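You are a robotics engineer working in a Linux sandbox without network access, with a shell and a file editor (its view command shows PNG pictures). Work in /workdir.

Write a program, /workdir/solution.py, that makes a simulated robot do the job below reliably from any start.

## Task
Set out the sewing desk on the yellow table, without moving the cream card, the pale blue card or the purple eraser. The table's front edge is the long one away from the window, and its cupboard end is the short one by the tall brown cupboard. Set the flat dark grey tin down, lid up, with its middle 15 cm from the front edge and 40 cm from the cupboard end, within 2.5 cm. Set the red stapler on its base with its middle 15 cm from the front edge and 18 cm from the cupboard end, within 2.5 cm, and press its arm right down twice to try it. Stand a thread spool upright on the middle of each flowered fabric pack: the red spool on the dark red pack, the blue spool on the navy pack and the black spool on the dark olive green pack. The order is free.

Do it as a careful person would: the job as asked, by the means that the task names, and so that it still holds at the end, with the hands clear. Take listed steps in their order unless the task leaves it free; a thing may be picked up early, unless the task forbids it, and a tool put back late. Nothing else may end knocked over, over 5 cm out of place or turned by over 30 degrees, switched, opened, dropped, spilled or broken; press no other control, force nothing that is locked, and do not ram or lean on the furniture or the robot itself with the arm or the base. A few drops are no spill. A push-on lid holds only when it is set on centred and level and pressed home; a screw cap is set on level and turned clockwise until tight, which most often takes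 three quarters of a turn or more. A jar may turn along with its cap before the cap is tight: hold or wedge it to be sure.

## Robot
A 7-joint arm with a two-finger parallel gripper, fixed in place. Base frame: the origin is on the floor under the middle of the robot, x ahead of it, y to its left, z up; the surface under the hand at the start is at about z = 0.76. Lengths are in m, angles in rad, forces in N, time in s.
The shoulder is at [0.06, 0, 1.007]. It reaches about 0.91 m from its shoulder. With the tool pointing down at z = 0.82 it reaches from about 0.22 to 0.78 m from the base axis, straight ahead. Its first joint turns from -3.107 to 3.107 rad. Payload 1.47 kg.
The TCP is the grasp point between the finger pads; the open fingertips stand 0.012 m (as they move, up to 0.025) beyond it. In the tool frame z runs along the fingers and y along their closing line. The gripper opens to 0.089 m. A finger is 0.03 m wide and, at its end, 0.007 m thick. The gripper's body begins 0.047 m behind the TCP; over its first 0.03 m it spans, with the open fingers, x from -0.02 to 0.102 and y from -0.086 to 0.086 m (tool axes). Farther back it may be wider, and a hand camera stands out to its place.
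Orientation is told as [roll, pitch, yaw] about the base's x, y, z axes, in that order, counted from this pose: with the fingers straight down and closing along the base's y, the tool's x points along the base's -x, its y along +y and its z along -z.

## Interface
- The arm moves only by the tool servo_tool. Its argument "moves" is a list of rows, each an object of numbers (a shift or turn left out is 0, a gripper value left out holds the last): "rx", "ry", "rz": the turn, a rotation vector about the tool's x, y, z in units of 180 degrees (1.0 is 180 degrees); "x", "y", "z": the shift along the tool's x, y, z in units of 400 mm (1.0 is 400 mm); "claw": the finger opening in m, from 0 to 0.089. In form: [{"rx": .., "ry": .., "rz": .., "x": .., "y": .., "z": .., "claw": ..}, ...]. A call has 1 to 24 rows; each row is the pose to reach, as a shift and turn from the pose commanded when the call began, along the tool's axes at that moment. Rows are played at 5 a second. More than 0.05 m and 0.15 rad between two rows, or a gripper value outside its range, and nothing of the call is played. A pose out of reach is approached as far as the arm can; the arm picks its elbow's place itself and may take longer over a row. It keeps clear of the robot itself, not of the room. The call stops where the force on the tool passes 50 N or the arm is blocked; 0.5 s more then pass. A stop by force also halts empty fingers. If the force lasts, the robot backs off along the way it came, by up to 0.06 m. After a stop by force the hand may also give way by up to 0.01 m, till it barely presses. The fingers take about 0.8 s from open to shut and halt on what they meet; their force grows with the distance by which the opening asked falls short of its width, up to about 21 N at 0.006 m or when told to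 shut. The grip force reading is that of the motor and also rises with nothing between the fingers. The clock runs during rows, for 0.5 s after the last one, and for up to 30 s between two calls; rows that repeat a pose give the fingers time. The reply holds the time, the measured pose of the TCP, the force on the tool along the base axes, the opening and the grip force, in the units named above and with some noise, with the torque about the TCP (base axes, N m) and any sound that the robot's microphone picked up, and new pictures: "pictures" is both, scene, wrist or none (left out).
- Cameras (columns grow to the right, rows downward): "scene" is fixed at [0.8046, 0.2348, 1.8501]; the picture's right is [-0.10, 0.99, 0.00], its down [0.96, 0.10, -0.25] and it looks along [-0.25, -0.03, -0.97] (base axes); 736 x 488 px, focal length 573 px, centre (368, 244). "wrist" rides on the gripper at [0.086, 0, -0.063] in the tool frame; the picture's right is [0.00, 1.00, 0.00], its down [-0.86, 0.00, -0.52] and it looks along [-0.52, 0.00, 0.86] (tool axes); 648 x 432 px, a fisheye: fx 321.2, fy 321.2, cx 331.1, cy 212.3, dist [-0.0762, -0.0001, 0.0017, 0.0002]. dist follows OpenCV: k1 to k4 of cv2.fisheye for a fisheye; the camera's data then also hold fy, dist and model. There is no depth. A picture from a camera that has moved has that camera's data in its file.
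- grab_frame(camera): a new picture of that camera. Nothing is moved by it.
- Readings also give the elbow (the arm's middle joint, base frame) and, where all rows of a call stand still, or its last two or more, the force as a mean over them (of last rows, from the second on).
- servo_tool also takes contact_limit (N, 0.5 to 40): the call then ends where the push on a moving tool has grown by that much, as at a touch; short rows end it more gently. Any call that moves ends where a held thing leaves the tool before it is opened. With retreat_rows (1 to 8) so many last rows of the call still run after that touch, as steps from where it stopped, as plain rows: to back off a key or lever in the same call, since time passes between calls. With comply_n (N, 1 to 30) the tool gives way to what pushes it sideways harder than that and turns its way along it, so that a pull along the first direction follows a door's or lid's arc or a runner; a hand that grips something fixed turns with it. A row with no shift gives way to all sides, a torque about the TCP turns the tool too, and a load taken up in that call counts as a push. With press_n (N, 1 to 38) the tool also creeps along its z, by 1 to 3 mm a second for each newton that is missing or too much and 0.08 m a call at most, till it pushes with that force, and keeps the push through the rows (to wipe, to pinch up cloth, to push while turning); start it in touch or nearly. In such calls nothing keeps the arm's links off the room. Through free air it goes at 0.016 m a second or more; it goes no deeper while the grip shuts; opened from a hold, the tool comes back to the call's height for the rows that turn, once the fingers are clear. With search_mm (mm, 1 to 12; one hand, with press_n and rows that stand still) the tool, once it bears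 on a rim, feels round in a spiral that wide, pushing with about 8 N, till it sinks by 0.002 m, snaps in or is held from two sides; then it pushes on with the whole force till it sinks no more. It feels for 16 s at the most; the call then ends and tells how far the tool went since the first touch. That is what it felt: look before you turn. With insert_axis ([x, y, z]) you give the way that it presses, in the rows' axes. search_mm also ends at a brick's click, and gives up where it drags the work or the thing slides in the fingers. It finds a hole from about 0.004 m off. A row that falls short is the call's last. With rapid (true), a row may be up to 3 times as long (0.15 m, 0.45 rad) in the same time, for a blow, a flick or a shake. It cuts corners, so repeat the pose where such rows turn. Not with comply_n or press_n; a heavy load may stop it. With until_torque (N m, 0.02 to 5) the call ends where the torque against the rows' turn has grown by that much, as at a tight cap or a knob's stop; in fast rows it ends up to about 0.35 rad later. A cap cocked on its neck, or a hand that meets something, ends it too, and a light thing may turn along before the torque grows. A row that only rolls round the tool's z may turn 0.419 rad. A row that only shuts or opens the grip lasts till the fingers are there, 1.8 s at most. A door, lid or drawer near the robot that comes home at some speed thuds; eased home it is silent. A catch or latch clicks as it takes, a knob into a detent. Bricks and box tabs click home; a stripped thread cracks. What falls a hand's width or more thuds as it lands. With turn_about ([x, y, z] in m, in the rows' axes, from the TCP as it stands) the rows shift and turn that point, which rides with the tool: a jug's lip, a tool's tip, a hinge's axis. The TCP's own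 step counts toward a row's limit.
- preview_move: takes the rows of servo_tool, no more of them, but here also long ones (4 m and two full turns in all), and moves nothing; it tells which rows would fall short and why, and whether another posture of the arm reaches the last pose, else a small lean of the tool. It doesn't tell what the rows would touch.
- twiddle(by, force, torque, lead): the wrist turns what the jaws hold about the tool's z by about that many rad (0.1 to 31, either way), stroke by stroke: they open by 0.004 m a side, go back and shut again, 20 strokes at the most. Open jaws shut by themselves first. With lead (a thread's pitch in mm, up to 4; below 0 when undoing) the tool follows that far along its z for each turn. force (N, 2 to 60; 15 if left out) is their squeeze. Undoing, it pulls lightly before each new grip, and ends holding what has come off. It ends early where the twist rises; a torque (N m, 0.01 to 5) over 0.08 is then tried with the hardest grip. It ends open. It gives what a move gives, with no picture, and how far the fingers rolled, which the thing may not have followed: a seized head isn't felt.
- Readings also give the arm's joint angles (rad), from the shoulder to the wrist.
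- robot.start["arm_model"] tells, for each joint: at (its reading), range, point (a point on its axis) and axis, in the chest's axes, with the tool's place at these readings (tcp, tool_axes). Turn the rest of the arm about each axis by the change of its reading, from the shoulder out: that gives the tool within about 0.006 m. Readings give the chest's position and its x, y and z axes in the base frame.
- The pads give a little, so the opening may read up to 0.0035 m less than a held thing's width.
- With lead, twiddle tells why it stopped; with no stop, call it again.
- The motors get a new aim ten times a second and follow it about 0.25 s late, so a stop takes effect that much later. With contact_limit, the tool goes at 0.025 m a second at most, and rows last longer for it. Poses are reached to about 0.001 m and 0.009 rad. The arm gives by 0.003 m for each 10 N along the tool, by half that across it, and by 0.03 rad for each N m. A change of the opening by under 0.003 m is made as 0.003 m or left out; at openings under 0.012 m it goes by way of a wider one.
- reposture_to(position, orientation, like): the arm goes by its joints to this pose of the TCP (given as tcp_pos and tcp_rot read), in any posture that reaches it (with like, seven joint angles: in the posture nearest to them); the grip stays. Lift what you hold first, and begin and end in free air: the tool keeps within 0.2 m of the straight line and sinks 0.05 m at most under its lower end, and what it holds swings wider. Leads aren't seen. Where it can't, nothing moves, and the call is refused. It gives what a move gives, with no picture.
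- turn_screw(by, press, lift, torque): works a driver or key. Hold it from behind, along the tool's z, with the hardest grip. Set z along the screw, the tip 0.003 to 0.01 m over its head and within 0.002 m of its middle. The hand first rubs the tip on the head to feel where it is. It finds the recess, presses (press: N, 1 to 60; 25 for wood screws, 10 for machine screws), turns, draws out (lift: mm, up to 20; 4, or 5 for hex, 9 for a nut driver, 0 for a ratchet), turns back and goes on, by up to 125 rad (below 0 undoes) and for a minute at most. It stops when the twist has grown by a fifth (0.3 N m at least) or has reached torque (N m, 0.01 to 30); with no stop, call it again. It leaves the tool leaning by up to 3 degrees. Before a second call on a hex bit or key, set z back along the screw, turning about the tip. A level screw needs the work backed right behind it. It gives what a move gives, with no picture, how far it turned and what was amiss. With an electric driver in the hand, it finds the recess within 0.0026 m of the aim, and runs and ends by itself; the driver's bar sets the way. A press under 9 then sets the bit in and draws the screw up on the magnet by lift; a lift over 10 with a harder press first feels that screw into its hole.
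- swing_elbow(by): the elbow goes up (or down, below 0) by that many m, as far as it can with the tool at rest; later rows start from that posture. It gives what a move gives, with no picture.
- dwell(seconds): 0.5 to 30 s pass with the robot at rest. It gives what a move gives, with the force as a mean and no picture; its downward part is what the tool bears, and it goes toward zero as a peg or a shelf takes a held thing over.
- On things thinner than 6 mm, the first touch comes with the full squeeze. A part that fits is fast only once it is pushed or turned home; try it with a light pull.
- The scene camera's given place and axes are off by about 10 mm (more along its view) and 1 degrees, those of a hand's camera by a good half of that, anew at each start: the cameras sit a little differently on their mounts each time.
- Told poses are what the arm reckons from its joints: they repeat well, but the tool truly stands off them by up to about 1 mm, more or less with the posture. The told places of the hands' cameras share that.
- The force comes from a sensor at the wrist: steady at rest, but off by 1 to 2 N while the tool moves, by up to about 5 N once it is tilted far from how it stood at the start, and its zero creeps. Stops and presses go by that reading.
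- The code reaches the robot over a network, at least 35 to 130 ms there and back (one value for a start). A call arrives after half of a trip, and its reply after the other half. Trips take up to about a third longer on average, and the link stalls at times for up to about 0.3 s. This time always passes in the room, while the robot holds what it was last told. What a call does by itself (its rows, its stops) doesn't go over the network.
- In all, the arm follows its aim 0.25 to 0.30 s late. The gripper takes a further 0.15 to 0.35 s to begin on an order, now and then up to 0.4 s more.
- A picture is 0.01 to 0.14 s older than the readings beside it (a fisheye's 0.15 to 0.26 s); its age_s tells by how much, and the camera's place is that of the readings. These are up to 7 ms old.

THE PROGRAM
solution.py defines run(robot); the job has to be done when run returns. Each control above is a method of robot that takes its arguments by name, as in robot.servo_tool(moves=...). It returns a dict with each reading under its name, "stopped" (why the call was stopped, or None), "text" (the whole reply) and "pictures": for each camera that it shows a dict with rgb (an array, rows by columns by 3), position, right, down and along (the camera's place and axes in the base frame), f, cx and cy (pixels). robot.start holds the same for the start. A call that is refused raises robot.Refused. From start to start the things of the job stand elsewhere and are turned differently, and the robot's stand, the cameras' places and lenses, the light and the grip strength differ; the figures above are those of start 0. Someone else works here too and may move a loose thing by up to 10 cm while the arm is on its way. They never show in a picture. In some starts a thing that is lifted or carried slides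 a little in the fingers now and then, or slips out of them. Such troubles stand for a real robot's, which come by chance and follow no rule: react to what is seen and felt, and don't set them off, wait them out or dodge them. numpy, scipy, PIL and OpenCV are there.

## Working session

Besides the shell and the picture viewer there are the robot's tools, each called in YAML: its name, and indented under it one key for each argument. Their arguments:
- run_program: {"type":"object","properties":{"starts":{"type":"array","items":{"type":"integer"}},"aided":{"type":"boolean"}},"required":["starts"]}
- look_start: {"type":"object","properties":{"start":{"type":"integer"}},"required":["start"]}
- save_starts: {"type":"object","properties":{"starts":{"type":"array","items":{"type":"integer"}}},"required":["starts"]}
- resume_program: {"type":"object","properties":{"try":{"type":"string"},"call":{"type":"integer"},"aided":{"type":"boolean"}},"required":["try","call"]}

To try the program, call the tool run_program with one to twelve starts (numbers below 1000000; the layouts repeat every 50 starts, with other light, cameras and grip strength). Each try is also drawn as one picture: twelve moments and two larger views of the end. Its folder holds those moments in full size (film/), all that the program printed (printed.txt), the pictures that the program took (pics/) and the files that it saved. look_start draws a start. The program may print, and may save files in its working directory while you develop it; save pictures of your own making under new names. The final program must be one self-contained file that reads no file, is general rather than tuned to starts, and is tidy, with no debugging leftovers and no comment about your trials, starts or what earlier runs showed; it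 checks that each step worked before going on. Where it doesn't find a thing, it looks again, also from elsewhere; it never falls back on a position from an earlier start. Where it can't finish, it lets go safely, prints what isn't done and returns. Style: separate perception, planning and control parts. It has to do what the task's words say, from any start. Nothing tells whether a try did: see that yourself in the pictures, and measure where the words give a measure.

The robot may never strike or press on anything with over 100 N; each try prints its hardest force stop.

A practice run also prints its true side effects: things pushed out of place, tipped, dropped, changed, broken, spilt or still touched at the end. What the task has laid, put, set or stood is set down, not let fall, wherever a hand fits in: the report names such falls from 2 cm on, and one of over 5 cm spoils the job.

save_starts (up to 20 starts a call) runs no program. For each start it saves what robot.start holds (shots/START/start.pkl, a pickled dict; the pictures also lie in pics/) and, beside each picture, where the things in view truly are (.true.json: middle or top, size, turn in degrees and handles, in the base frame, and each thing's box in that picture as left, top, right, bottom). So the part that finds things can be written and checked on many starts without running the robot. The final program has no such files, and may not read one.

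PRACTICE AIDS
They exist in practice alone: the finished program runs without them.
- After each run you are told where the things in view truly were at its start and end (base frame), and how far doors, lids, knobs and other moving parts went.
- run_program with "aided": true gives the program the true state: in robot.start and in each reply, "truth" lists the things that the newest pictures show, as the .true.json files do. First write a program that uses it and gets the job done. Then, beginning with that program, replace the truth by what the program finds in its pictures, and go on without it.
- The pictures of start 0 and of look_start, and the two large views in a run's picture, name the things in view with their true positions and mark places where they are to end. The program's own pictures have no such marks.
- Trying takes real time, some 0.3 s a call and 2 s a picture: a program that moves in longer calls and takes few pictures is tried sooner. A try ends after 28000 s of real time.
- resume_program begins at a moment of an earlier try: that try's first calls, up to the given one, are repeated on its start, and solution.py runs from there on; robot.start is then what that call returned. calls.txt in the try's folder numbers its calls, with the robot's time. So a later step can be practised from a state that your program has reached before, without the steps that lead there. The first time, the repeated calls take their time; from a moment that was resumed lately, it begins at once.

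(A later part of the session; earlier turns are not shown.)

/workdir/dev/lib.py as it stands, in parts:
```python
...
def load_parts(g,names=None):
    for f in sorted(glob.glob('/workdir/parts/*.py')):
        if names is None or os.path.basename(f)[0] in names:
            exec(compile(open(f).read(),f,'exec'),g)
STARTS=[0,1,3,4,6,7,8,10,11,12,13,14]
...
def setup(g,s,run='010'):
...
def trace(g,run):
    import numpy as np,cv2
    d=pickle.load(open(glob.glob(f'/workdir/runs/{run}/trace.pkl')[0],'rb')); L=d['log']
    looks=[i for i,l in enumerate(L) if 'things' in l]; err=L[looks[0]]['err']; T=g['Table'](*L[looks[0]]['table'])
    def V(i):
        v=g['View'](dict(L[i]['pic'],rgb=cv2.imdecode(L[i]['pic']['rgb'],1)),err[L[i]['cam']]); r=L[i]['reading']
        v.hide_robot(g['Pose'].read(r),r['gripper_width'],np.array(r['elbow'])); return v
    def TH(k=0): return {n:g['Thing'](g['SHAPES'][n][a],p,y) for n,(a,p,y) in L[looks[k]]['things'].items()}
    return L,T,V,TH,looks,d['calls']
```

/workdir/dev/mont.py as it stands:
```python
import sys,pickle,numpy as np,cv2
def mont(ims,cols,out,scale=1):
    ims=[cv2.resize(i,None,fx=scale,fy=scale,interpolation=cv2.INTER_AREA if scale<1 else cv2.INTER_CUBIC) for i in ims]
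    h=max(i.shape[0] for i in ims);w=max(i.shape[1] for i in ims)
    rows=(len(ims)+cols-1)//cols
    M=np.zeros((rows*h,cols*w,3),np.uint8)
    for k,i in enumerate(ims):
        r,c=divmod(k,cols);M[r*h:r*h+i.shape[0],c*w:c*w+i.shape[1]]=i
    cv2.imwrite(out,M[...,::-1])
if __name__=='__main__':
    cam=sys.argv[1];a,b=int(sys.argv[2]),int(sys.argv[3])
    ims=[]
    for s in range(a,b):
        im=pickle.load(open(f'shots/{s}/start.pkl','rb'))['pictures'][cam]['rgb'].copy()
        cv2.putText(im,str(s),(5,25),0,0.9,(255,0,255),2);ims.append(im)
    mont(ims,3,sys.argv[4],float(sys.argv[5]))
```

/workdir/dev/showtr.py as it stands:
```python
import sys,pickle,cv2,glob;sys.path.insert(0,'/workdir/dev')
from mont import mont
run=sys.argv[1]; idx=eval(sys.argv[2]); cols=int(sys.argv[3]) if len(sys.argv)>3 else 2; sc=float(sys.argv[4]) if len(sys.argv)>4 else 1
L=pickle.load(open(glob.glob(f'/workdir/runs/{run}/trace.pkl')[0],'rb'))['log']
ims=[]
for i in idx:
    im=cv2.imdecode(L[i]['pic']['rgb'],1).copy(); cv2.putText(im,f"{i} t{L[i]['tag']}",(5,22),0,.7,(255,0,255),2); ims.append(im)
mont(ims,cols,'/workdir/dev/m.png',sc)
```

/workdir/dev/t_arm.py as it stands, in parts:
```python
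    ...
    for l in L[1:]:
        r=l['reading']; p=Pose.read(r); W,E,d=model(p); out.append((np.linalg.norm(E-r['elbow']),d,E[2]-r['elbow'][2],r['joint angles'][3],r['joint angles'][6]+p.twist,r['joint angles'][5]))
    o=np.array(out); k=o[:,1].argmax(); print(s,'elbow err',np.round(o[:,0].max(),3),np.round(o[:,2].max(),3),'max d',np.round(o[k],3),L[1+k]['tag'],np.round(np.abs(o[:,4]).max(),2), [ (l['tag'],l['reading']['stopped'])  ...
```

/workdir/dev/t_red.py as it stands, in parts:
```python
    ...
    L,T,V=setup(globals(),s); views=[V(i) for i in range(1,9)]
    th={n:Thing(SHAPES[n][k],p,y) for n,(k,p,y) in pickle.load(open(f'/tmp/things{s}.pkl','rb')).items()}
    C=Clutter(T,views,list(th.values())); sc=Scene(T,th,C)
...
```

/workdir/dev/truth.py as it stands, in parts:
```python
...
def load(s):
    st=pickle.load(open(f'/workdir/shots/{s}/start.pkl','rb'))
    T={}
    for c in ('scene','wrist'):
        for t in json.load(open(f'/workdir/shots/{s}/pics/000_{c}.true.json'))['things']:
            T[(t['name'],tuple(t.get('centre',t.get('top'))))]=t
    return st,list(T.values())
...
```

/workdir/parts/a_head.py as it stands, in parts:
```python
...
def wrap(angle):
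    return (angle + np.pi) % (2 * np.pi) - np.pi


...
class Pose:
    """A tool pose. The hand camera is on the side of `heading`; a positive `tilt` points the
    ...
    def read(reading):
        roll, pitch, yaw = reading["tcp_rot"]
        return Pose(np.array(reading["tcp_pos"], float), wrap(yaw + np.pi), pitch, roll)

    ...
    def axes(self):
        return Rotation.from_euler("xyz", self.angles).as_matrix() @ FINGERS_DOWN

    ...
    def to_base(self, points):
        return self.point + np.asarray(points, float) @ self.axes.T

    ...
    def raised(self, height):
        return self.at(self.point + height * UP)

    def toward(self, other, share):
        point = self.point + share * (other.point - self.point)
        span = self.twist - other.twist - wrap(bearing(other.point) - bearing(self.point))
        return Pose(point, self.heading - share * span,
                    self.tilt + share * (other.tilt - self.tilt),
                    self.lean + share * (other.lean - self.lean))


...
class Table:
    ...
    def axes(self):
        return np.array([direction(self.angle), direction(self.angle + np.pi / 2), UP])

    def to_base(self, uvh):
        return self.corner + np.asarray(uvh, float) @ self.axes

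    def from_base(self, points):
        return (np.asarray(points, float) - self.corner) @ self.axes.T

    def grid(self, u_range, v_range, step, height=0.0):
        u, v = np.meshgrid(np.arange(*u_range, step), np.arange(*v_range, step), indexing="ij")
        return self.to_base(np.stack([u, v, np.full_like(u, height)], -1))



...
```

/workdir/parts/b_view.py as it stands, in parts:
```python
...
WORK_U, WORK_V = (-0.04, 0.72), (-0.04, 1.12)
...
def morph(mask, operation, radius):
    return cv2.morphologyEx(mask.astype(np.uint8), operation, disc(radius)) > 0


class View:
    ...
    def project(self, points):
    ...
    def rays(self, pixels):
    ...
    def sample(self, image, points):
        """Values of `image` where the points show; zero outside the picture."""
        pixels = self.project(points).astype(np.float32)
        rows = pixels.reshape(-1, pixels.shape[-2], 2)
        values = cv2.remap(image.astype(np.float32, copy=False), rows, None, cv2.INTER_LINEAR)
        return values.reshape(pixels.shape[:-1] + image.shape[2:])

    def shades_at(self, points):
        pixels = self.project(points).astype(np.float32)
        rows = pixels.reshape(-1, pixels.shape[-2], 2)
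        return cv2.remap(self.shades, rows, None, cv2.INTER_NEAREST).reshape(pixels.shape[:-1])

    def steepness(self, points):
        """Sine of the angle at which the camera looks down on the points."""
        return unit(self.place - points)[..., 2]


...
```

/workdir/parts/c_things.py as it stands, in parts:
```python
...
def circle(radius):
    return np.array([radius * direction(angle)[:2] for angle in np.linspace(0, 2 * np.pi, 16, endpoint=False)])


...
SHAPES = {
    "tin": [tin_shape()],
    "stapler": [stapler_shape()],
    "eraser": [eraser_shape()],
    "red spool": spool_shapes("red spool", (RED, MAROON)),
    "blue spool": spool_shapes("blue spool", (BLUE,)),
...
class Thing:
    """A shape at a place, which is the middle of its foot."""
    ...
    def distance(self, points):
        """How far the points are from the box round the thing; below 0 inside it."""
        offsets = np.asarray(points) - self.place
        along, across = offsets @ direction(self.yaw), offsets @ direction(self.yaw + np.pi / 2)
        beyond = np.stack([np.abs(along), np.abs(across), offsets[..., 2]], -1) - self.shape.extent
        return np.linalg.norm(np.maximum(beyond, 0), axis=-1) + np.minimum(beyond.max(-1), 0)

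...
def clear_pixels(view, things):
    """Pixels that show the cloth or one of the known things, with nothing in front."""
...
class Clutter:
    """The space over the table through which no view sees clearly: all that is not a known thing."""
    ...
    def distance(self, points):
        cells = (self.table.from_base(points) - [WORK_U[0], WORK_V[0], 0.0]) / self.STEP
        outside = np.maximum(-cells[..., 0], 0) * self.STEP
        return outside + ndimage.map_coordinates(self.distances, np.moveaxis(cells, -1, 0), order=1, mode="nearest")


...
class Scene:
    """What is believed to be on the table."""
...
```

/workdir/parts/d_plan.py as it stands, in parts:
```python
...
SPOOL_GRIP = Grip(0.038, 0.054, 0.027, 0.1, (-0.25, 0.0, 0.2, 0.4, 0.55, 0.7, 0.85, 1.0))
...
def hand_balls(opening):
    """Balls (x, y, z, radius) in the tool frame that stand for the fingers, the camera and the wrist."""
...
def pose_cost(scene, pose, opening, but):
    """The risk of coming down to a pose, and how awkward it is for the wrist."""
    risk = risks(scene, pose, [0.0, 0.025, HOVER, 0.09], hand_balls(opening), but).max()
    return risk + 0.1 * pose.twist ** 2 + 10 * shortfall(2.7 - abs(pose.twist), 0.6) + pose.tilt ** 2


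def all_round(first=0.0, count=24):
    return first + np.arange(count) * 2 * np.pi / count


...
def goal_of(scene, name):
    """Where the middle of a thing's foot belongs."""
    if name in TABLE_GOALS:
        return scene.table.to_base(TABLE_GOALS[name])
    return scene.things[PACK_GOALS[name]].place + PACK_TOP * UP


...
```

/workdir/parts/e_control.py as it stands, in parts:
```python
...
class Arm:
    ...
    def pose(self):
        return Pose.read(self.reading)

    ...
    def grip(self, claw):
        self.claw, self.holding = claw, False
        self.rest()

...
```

View /workdir/dev/m.png

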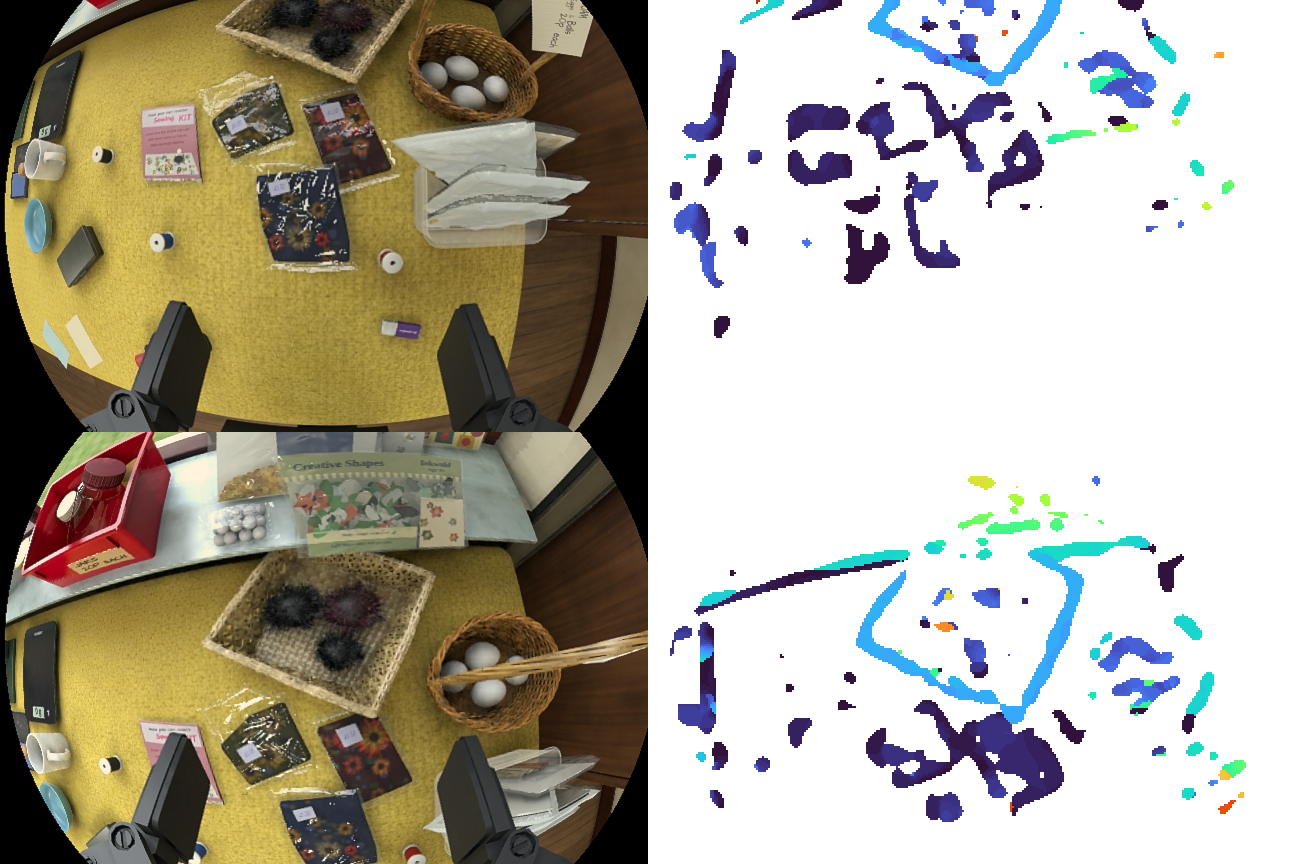

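```bash
cd /workdir; head -c 1500 runs/012_start26/calls.txt; cat > dev/ik.py <<'E'
import pickle,numpy as np,cv2
from scipy.spatial.transform import Rotation as R_
M=pickle.load(open('/workdir/shots/0/start.pkl','rb'))['arm_model']
AT=np.array(M['at']);PT=np.array(M['point'])+[0,0,1.007];AX=np.array(M['axis']);AX/=np.linalg.norm(AX,axis=1)[:,None];RG=np.array(M['range'])
TCP=np.array(M['tcp'])+[0,0,1.007];TA=np.array(M['tool_axes']).T
def fk(q):
    R=np.eye(3);t=np.zeros(3);P=[];A=[]
    for i in range(7):
        p=R@PT[i]+t;a=R@AX[i];P.append(p);A.append(a)
        r=cv2.Rodrigues(a*(q[i]-AT[i]))[0];R=r@R;t=r@(t-p)+p
    x=R@TCP+t;P=np.array(P);A=np.array(A)
    return x,R@TA,np.vstack([np.cross(A,x-P).T,A.T]),P
def track(q,poses,W=np.ones(7),k=0,q0=None,lam=1e-3,it=3):
    q=np.array(q,float);out=[]
    for p in poses:
        for _ in range(it):
            x,R,J,_P=fk(q);e=np.append(p.point-x,cv2.Rodrigues(p.axes@R.T)[0].ravel())
            Jw=J*W;Ji=(Jw.T@np.linalg.inv(Jw@Jw.T+lam**2*np.eye(6)))*W[:,None]
            dq=Ji@e
            if k: dq+=(np.eye(7)-Ji@J)@(k*(q0(q) if callable(q0) else q0-q))
            q=np.clip(q+dq*min(1,.15/np.abs(dq).max()),RG[:,0],RG[:,1])
        out.append(q.copy())
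    return np.array(out)
E
cat > dev/t_ik.py <<'E'
import sys;sys.path.insert(0,'/workdir/dev')
from lib import *
from ik import *
load_parts(globals(),'a')
np.set_printoptions(linewidth=200,precision=2,suppress=True)
for run in ('012_start1','012_start26'):
    C=pickle.load(open(f'runs/{run}/trace.pkl','rb'))['calls']
    for i in list(range(2,9)):
        a,b=Pose.read(C[i-1][3]),Pose.read(C[i][3]); q=C[i-1][3]['joint angles']
        Q=track(q,[a.toward(b,s) for s in np.linspace(0,1,40)])
        print(i,np.array(C[i][3]['joint angles']),Q[-1])
    # null drift while standing still
    for i in range(1,len(C)):
        a,b=C[i-1][3],C[i][3]
        if np.abs(np.subtract(a['tcp_pos'],b['tcp_pos'])).max()<.002 and b['t']<80: print('   still',np.subtract(b['joint angles'],a['joint angles']),round(b['t']-a['t'],1))
E
python3 dev/t_ik.py | head -50
```

```text
1 2.0 s servo_tool
2 6.4 s reposture_to
3 8.4 s servo_tool
4 8.5 s grab_frame
5 8.7 s grab_frame
6 11.8 s servo_tool
7 11.9 s grab_frame
8 14.8 s servo_tool
9 14.9 s grab_frame
10 17.9 s servo_tool
11 18.0 s grab_frame
12 20.9 s servo_tool
13 21.0 s grab_frame
14 21.1 s grab_frame
15 24.9 s servo_tool
16 25.0 s grab_frame
17 30.5 s servo_tool
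18 32.1 s servo_tool
19 32.2 s grab_frame
20 44.8 s servo_tool
21 44.9 s grab_frame
22 46.6 s servo_tool
23 49.1 s servo_tool
24 49.2 s grab_frame
25 51.3 s servo_tool
26 53.6 s servo_tool
27 58.0 s servo_tool
28 59.6 s servo_tool
29 60.8 s servo_tool
30 62.0 s servo_tool
31 63.3 s servo_tool
32 64.5 s servo_tool
33 65.8 s servo_tool
34 67.1 s servo_tool
35 68.3 s servo_tool
36 69.5 s servo_tool
37 70.8 s servo_tool
38 72.2 s servo_tool
39 74.3 s servo_tool
40 76.9 s servo_tool
41 77.0 s grab_frame
42 88.2 s servo_tool
43 91.2 s servo_tool
44 91.3 s grab_frame
45 93.0 s servo_tool
46 95.5 s servo_tool
47 95.7 s grab_frame
48 97.8 s servo_tool
49 100.3 s servo_tool
50 104.7 s servo_tool
51 108.4 s servo_tool
52 110.1 s servo_tool
53 111.3 s servo_tool
54 112.6 s servo_tool
55 113.9 s servo_tool
56 115.1 s servo_tool
57 116.5 s servo_tool
58 118.6 s servo_tool
59 121.0 s servo_tool
60 121.2 s grab_frame
61 125.7 s servo_tool
62 127.4 s servo_tool
63 128.6 s servo_tool
64 129.9 s servo_tool
65 131.2 s servo_tool
66 132.4 s servo_tool
67 133.9 s servo_tool
68 135.5 s servo_tool
69 137.0 s servo_tool
70 138.6 s servo_tool
71 140.4 s servo_too2 [-0.59 -0.92 -0.06  2.62  0.12  1.01 -0.38] [-0.6  -0.92 -0.05  2.62  0.12  1.01 -0.38]
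3 [-0.41 -0.33  0.34  2.12  0.19  0.8  -0.15] [-0.41 -0.33  0.34  2.12  0.19  0.8  -0.16]
4 [-0.27  0.39  0.38  1.45 -0.39  0.65  0.36] [-0.28  0.39  0.4   1.45 -0.4   0.65  0.37]
5 [-0.22  0.28  0.61  1.69 -0.29  0.67  0.21] [-0.19  0.28  0.59  1.69 -0.27  0.67  0.2 ]
6 [ 0.08  0.35  0.71  1.66 -0.39  0.63  0.25] [ 0.06  0.36  0.74  1.66 -0.4   0.63  0.26]
7 [-0.48 -0.34  0.86  1.99  0.46  1.39 -1.64] [-0.41 -0.31  0.8   1.99  0.43  1.38 -1.62]
8 [-0.92 -0.86  0.94  2.07  0.57  1.59  0.99] [-1.1  -1.06  0.94  2.05  0.73  1.73  0.84]
   still [0. 0. 0. 0. 0. 0. 0.] 2.3
   still [-0. -0.  0.  0.  0. -0.  0.] 1.1
   still [ 0. -0.  0. -0.  0. -0.  0.] 1.5
   still [0. 0. 0. 0. 0. 0. 0.] 1.2
   still [ 0. -0.  0. -0.  0.  0.  0.] 1.2
   still [ 0. -0.  0.  0.  0. -0.  0.] 1.1
   still [-0. -0.  0. -0.  0. -0.  0.] 1.2
   still [ 0. -0.  0. -0.  0. -0.  0.] 1.2
   still [ 0. -0.  0.  0.  0. -0.  0.] 1.2
   still [-0. -0.  0. -0.  0.  0.  0.] 1.2
   still [ 0. -0.  0. -0.  0. -0.  0.] 1.2
   still [ 0. -0.  0.  0.  0. -0.  0.] 1.2
   still [-0.  0.  0.  0.  0. -0.  0.] 1.2
   still [0. 0. 0. 0. 0. 0. 0.] 1.4
   still [ 0. -0.  0. -0.  0.  0.  0.] 1.8
2 [-0.54 -1.07  0.    2.68  0.12  1.09 -0.27] [-0.55 -1.07  0.01  2.68  0.12  1.09 -0.27]
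3 [-0.4  -0.38  0.42  2.15  0.18  0.8  -0.05] [-0.41 -0.38  0.43  2.15  0.19  0.8  -0.06]
4 [-0.29  0.38  0.49  1.49 -0.52  0.67  0.51] [-0.3   0.38  0.51  1.49 -0.53  0.67  0.51]
5 [-0.21  0.33  0.71  1.66 -0.43  0.7   0.37] [-0.2   0.32  0.69  1.66 -0.42  0.69  0.36]
6 [ 0.13  0.47  0.8   1.53 -0.59  0.71  0.41] [ 0.13  0.47  0.8   1.53 -0.58  0.71  0.41]
7 [-1.16  0.46  2.02  1.96 -0.25  1.29 -0.95] [-1.17  0.45  2.02  1.96 -0.24  1.28 -0.97]
8 [-1.96  0.35  2.67  2.06 -0.26  1.44  1.91] [-1.99  0.35  2.7   2.06 -0.25  1.43  1.9 ]
   still [ 0.  0. -0.  0.  0.  0. -0.] 2.2
   still [ 0. -0. -0. -0.  0. -0.  0.] 1.2
   still [ 0.   -0.01 -0.    0.   -0.   -0.    0.  ] 1.2
   still [ 0. -0. -0. -0.  0. -0.  0.] 1.3
   still [ 0. -0. -0.  0.  0. -0.  0.] 1.2
   still [ 0.   -0.01 -0.   -0.    0.   -0.    0.  ] 1.3
   still [ 0. -0. -0.  0.  0. -0.  0.] 1.3
   still [ 0. -0. -0. -0.  0. -0.  0.] 1.2
   still [ 0. -0. -0.  0.  0. -0.  0.] 1.2
   still [ 0. -0. -0.  0.  0. -0.  0.] 1.3
   still [0. 0. 0. 0. 0. 0. 0.] 1.4
   still [ 0.   -0.01 -0.    0.    0.    0.    0.01] 2.1
```

```bash
cd /workdir; cat > dev/mkhull.py <<'E'
import sys;sys.path.insert(0,'/workdir/dev')
from lib import *
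load_parts(globals(),'abcd')
F=[];keep={}
for s in STARTS:
    L,T,V=setup(globals(),s); views=[V(i) for i in range(1,9)]
    th={n:Thing(SHAPES[n][k],p,y) for n,(k,p,y) in pickle.load(open(f'/tmp/things{s}.pkl','rb')).items()}
    F.append(Clutter(T,views,list(th.values())).filled)
for run in ('012_start1','012_start26'):
    L,T,V,TH,looks,_=trace(globals(),run)
    C=Clutter(T,[V(i) for i in range(9)],list(TH().values())); F.append(C.filled); keep[run]=C.filled
F=np.array(F); tight=F.mean(0)>0.85
u=np.arange(*WORK_U,.008)[:,None,None];v=np.arange(*WORK_V,.008)[None,:,None];h=np.arange(0,.32,.008)[None,None,:]
tight&=~((u>.52)&(v>.24)&(v<.6)&(h>.088)); tight&=~((v>.6)&(h>.10)); tight&=~((v>.6)&(u<.42)&(h>.048)); tight&=~((v<.0)&(u<.3))
pickle.dump(dict(tight=tight,**keep),open('dev/hulls.pkl','wb'))
ims=[]
for f in (tight,*keep.values()):
    H=(f*np.arange(1,f.shape[2]+1)).max(-1)*.008
    im=cv2.applyColorMap(np.uint8(np.clip((H/0.32)*255,0,255)),cv2.COLORMAP_TURBO)[...,::-1].copy(); im[H==0]=230
    ims.append(cv2.resize(im,None,fx=4,fy=4,interpolation=cv2.INTER_NEAREST))
im=np.hstack([np.repeat(np.uint8(255-255*tight[:,:60,k])[...,None],3,2) for k in (5,12,20,28)]); ims.append(cv2.resize(im,None,fx=2.4,fy=2.4,interpolation=0))
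mont(ims,2,'dev/m.png',1)
E
python3 dev/mkhull.py; cat dev/truth.py
```

```text
import json,pickle,numpy as np
def load(s):
    st=pickle.load(open(f'/workdir/shots/{s}/start.pkl','rb'))
    T={}
    for c in ('scene','wrist'):
        for t in json.load(open(f'/workdir/shots/{s}/pics/000_{c}.true.json'))['things']:
            T[(t['name'],tuple(t.get('centre',t.get('top'))))]=t
    return st,list(T.values())
def frame(T):
    t=[t for t in T if t['name']=='yellow table'][0]
    a=np.radians(t['yaw']+90)
    U=np.array([np.cos(a),np.sin(a)]);V=np.array([-np.sin(a),np.cos(a)])
    o=np.array(t['top'][:2])-0.16*U-0.86*V
    return o,U,V,a
```

View /workdir/dev/m.png

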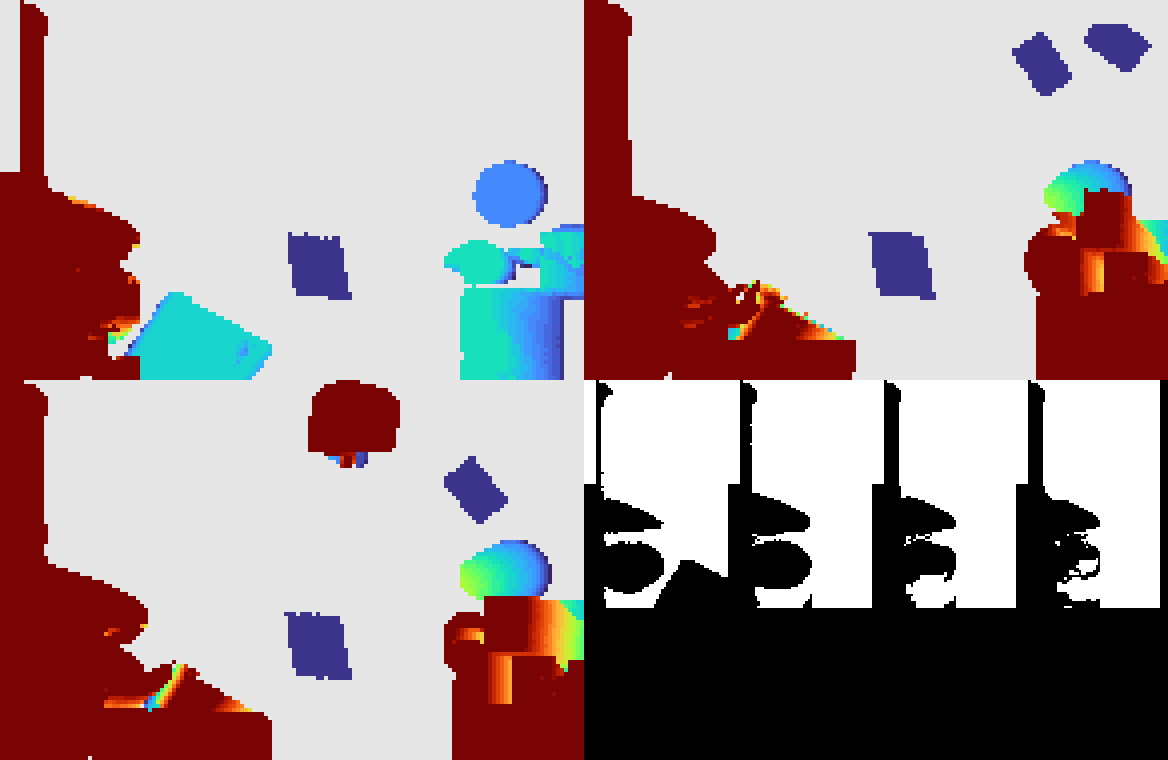

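```bash
cd /workdir; cat > dev/t_tip.py <<'E'
import sys;sys.path.insert(0,'/workdir/dev')
from lib import *
load_parts(globals(),'abcd')
ims=[]
for run in ('012_start1','012_start26'):
    L,T,V,TH,looks,_=trace(globals(),run); views=[V(i) for i in range(9)]
    for oh in (6,20):
        Clutter.OVERHANG=oh
        f=Clutter(T,views,list(TH().values())).filled
        im=np.hstack([np.repeat(np.uint8(255-200*f[:,:60,k])[...,None],3,2) for k in (5,15,24,29,36)]); im=cv2.resize(im,None,fx=2,fy=2,interpolation=0)
        for k in range(5): cv2.circle(im,(k*120+int((.286+.044)/.004),int((.44+.044)/.004)),2,(255,0,0),-1)
        ims.append(im)
    crops=[]
    for i in (0,2,3,4):
        v=views[i]; im=np.uint8(np.clip(v.colour*150,0,255)).copy(); p=v.project(T.to_base([.44,.286,.236])); cv2.circle(im,tuple(map(int,p)),4,(255,0,255),1)
        x,y=map(int,p); im=np.pad(im,((100,100),(100,100),(0,0))); crops.append(im[max(y,0):y+190,max(x+25,0):x+175])
    ims+= [np.hstack([cv2.resize(c,(150,190)) for c in crops if c.size]),np.zeros((10,10,3),np.uint8)]
mont(ims,2,'dev/m.png',1)
E
python3 dev/t_tip.py
```

```text
(no output)
```

View /workdir/dev/m.png

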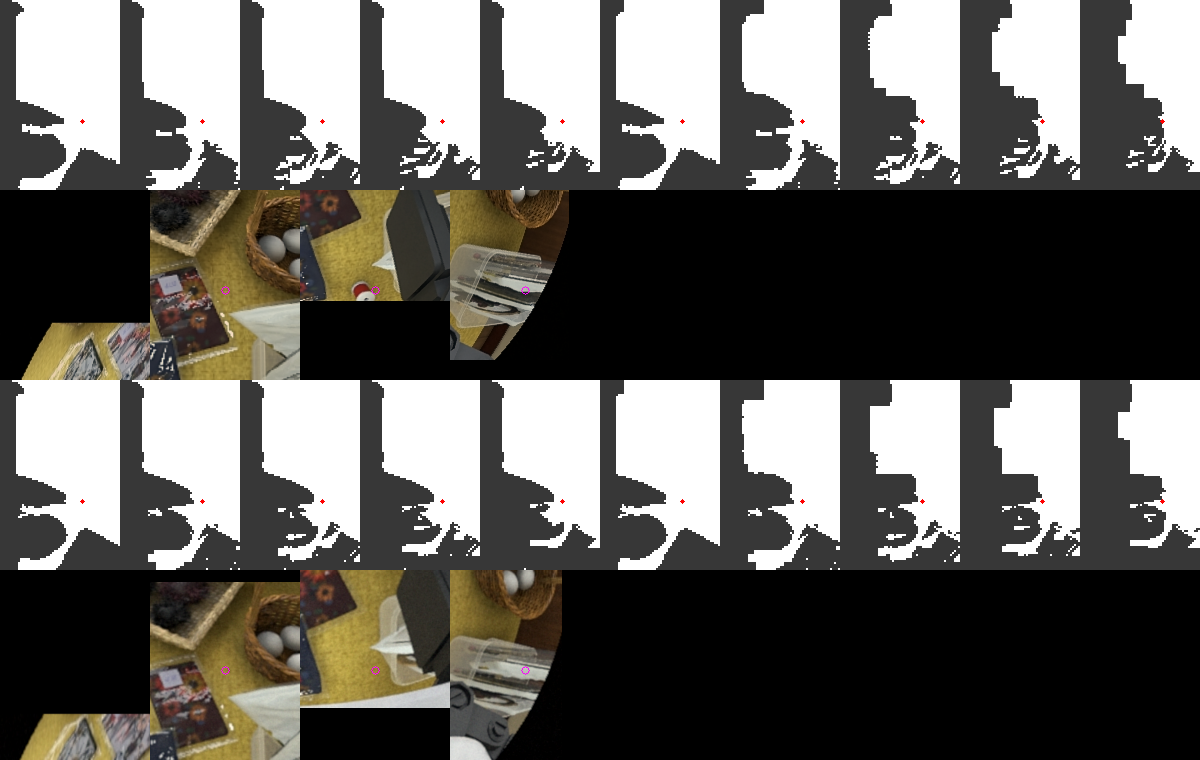

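```bash
cd /workdir; cat > /tmp/tri.py <<'E'
import sys;sys.path.insert(0,'/workdir/dev')
from lib import *
load_parts(globals(),'abcd')
L,T,V,TH,looks,_=trace(globals(),'012_start1')
def tri(obs):
    A=np.zeros((3,3));b=np.zeros(3)
    for i,p in obs:
        v=V(i);r=v.rays(np.array(p,float));P=np.eye(3)-np.outer(r,r);A+=P;b+=P@v.place
    x=np.linalg.solve(A,b);return np.round(T.from_base(x)*1000),[np.round(V(i).project(x)-p,1) for i,p in obs]
print(tri([(2,(394,142)),(3,(426,395))]))
print(tri([(2,(357,80)),(3,(376,282))]))
ims=[]
for i in (0,1,2,3,4,6):
    v=V(i); im=np.uint8(np.clip(v.colour*150,0,255)).copy(); p=v.project(T.to_base(tri([(2,(394,142)),(3,(426,395))])[0]/1000)); cv2.circle(im,tuple(map(int,p)),4,(255,0,255),1)
    x,y=map(int,p); im=np.pad(im,((100,100),(100,100),(0,0))); ims.append(im[max(y,0):y+200,max(x,0):x+200])
mont([i for i in ims if i.size],3,'dev/m.png',2)
E
python3 /tmp/tri.py
```

```text
(array([436., 270., 176.]), [array([ 0.2, -0. ]), array([-0.2,  0. ])])
(array([545., 293.,  65.]), [array([-0.3,  0. ]), array([ 0.3, -0.1])])
```

View /workdir/dev/m.png

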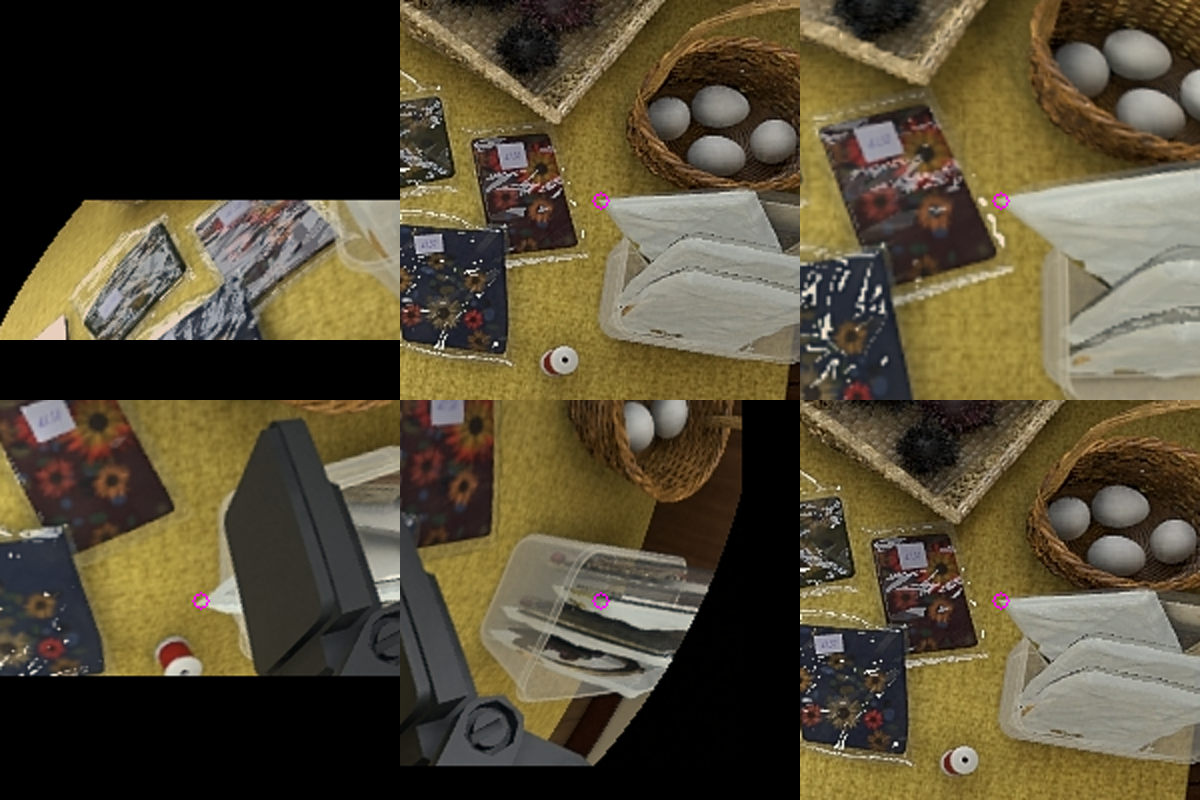

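```bash
cd /workdir; cat > dev/t_red.py <<'E'
import sys;sys.path.insert(0,'/workdir/dev')
from lib import *
load_parts(globals(),'abcd')
w=np.random.default_rng(0).dirichlet([.4,.4,.4],3000); KIT=w@np.array([[436,272,176],[445,150,280],[425,170,20]])/1000
for run in ('012_start1','012_start26'):
  L,T,V,TH,looks,_=trace(globals(),run); views=[V(i) for i in range(9)]; th=TH()
  for oh in (6,10,13):
    Clutter.OVERHANG=oh
    C=Clutter(T,views,list(th.values())); sc=Scene(T,th,C); K=T.to_base(KIT)
    g=goal_of(sc,'red spool'); grip=SPOOL_GRIP
    for nm,pt,but in (('place',g,['red spool','red pack']),):
      o=[]
      for tilt in (-.4,-.25,.55,.7,.85,1.0):
        c,h=min((pose_cost(sc,grip.pose(pt,h,tilt),grip.opening,but),h) for h in all_round())
        p=grip.pose(pt,h,tilt); B=hand_balls(grip.opening); d=C.distance(p.to_base(B[:,:3]))-B[:,3]
        tr=min((np.linalg.norm(p.raised(z).to_base(B[:,:3])[:,None]-K,axis=-1).min(1)-B[:,3]).min() for z in (0,.03,.06,.09))
        o.append(f"t{tilt}:c{c:.1f} h{np.degrees(wrap(h-T.angle)):.0f} d{d.min()*1000:.0f}@{B[d.argmin(),0]*100:.0f},{B[d.argmin(),2]*100:.0f} T{tr*1000:.0f}")
      print(oh,' | '.join(o))
E
python3 dev/t_red.py; python3 dev/showtr.py 012_start26 "[1,5,7,8]"
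```

```text
6 t-0.4:c6.6 h135 d13@0,-10 T-5 | t-0.25:c10.8 h135 d1@0,-10 T-11 | t0.55:c8.6 h-60 d-4@8,-7 T11 | t0.7:c8.0 h-60 d-5@8,-7 T15 | t0.85:c3.8 h0 d7@8,-7 T-23 | t1.0:c1.5 h-15 d22@8,-7 T-11
10 t-0.4:c7.2 h135 d12@0,-10 T-5 | t-0.25:c11.3 h135 d-1@0,-10 T-11 | t0.55:c11.9 h-30 d-21@8,-7 T-10 | t0.7:c9.7 h-15 d-10@8,-7 T-17 | t0.85:c6.2 h-60 d2@8,-7 T18 | t1.0:c3.1 h-30 d18@8,-7 T2
13 t-0.4:c10.6 h135 d7@0,-10 T-5 | t-0.25:c14.4 h135 d-2@0,-10 T-11 | t0.55:c11.9 h-30 d-21@8,-7 T-10 | t0.7:c10.9 h-30 d-10@8,-7 T-6 | t0.85:c7.7 h-60 d2@8,-7 T18 | t1.0:c4.8 h-60 d11@8,-7 T22
6 t-0.4:c5.8 h135 d13@0,-10 T-4 | t-0.25:c10.1 h135 d0@0,-10 T-9 | t0.55:c5.6 h-45 d4@8,-7 T3 | t0.7:c3.8 h-60 d9@8,-7 T16 | t0.85:c2.6 h-30 d12@8,-7 T-2 | t1.0:c2.7 h-30 d25@8,-7 T3
10 t-0.4:c10.3 h135 d4@0,-10 T-4 | t-0.25:c13.3 h135 d-11@0,-10 T-9 | t0.55:c11.5 h-30 d-5@8,-7 T-9 | t0.7:c10.0 h-60 d4@8,-7 T16 | t0.85:c6.9 h-60 d-3@8,-7 T20 | t1.0:c4.9 h-45 d5@8,-7 T13
13 t-0.4:c10.3 h135 d4@0,-10 T-4 | t-0.25:c13.3 h135 d-11@0,-10 T-9 | t0.55:c11.5 h-30 d-5@8,-7 T-9 | t0.7:c10.0 h-60 d4@8,-7 T16 | t0.85:c6.9 h-60 d-3@8,-7 T20 | t1.0:c4.9 h-45 d5@8,-7 T13
```

View /workdir/dev/m.png

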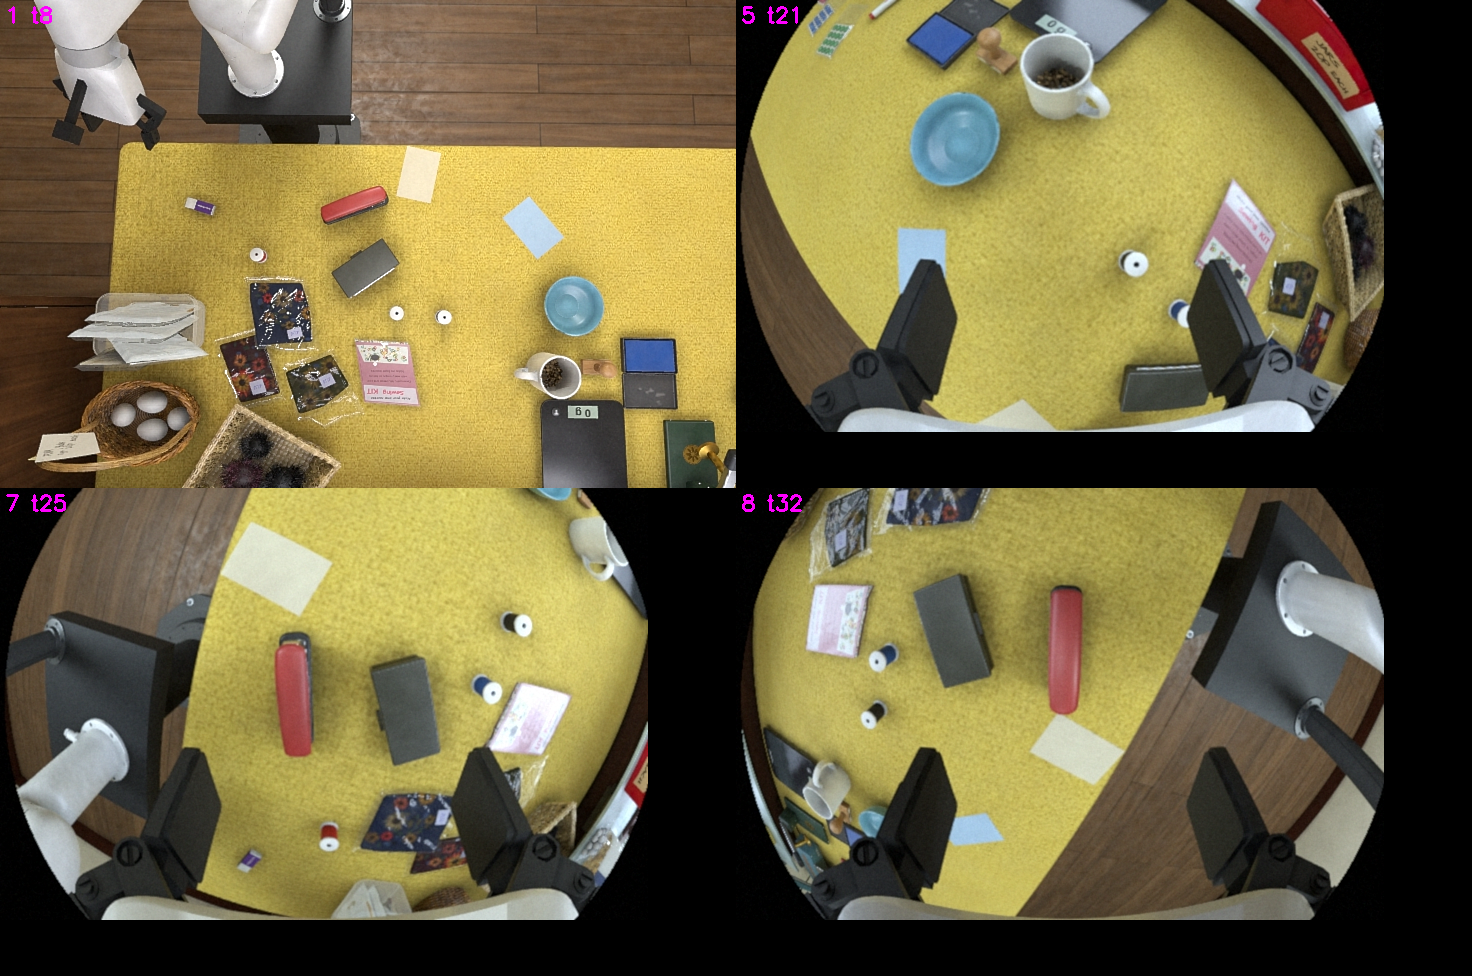

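```bash
cd /workdir; cat > /tmp/fl.py <<'E'
import sys;sys.path.insert(0,'/workdir/dev')
from lib import *
load_parts(globals(),'abcd')
L,T,V,TH,looks,_=trace(globals(),'012_start26'); views=[V(i) for i in range(9)]; th=TH()
C=Clutter(T,views,list(th.values())); floor=T.grid(WORK_U,WORK_V,.008)
clears=[clear_pixels(v,list(th.values())) for v in views]
ims=[np.repeat(np.uint8(255-200*C.covered)[...,None],3,2)]
for v,c in zip(views,clears):
    im=np.repeat(np.uint8(255*v.sample(c,floor))[...,None],3,2); im[v.shades_at(floor)==HIDDEN]=(255,0,255); ims.append(im)
patches,count=ndimage.label(C.covered)
for n in range(1,count+1):
    patch=patches==n
    band = morph(patch, cv2.MORPH_DILATE, 3) & ~morph(C.covered, cv2.MORPH_DILATE, 1)
    band = floor[band & (T.from_base(floor)[..., 0] > 0.004)][None]
    print(np.round(T.from_base(floor[patch]).mean(0),2),patch.sum(),[(round(float((v.shades_at(band)!=0).mean()),2),round(float(v.steepness(band).mean()),2),round(float(v.sample(c|(v.shades==0),band).mean()),2)) for v,c in zip(views,clears)] if band.size and patch.sum()<500 else '')
mont([cv2.resize(i,None,fx=2,fy=2,interpolation=0) for i in ims],4,'dev/m.png',1)
E
python3 /tmp/fl.py
```

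```text
[0.47 0.04 0.  ] 1125 
[0.06 0.66 0.  ] 114 [(1.0, 0.61, 1.0), (1.0, 0.96, 0.87), (0.0, 0.73, 1.0), (0.0, 0.62, 0.0), (0.0, 0.7, 0.72), (0.02, 0.8, 0.7), (0.0, 0.96, 1.0), (1.0, 0.98, 0.87), (1.0, 0.82, 0.87)]
[0.18 0.91 0.  ] 147 [(0.36, 0.47, 1.0), (1.0, 0.94, 1.0), (1.0, 0.61, 1.0), (0.0, 0.55, 0.51), (0.62, 0.66, 0.99), (0.6, 0.88, 1.0), (0.12, 0.94, 1.0), (0.0, 0.82, 0.0), (0.6, 0.62, 1.0)]
[0.34 0.99 0.  ] 168 [(0.0, 0.42, 0.5), (1.0, 0.92, 0.84), (1.0, 0.57, 0.6), (0.17, 0.55, 1.0), (1.0, 0.66, 0.6), (1.0, 0.89, 0.75), (0.69, 0.92, 0.89), (0.26, 0.69, 0.19), (0.02, 0.54, 1.0)]
[0.61 1.01 0.  ] 566 
[0.49 0.59 0.  ] 223 [(0.77, 0.57, 0.86), (1.0, 0.99, 1.0), (1.0, 0.83, 0.99), (0.35, 0.86, 1.0), (1.0, 0.97, 1.0), (0.7, 0.84, 1.0), (1.0, 0.99, 1.0), (0.81, 0.73, 0.95), (1.0, 0.73, 0.97)]
[0.48 0.96 0.  ] 121 [(0.0, 0.41, 0.43), (1.0, 0.93, 0.84), (1.0, 0.58, 0.65), (0.89, 0.59, 0.6), (1.0, 0.7, 0.42), (1.0, 0.87, 0.71), (1.0, 0.93, 0.83), (0.5, 0.63, 0.75), (0.86, 0.53, 0.7)]
[0.66 0.31 0.  ] 362 [(0.0, 0.6, 0.0), (1.0, 0.94, 0.66), (1.0, 0.84, 0.66), (1.0, 0.96, 0.47), (1.0, 0.8, 0.49), (0.93, 0.58, 0.52), (1.0, 0.94, 0.67), (0.16, 0.54, 0.98), (0.0, 0.63, 0.3)]
[0.64 0.41 0.  ] 4 [(0.0, 0.57, 0.0), (1.0, 0.96, 0.28), (1.0, 0.84, 0.87), (1.0, 0.97, 0.0), (1.0, 0.88, 0.89), (1.0, 0.65, 0.46), (1.0, 0.96, 0.34), (0.0, 0.57, 1.0), (0.0, 0.64, 1.0)]
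[0.66 0.42 0.  ] 1 [(0.0, 0.56, 0.0), (1.0, 0.96, 0.0), (1.0, 0.83, 0.75), (1.0, 0.96, 0.0), (1.0, 0.88, 0.93), (1.0, 0.65, 0.02), (1.0, 0.96, 0.0), (0.0, 0.57, 1.0), (0.0, 0.63, 1.0)]
[0.7  0.45 0.  ] 1 [(0.0, 0.52, 0.0), (1.0, 0.95, 0.04), (1.0, 0.77, 0.55), (1.0, 0.92, 0.59), (1.0, 0.84, 0.18), (1.0, 0.63, 0.74), (1.0, 0.95, 0.2), (1.0, 0.54, 0.77), (0.0, 0.58, 1.0)]
```

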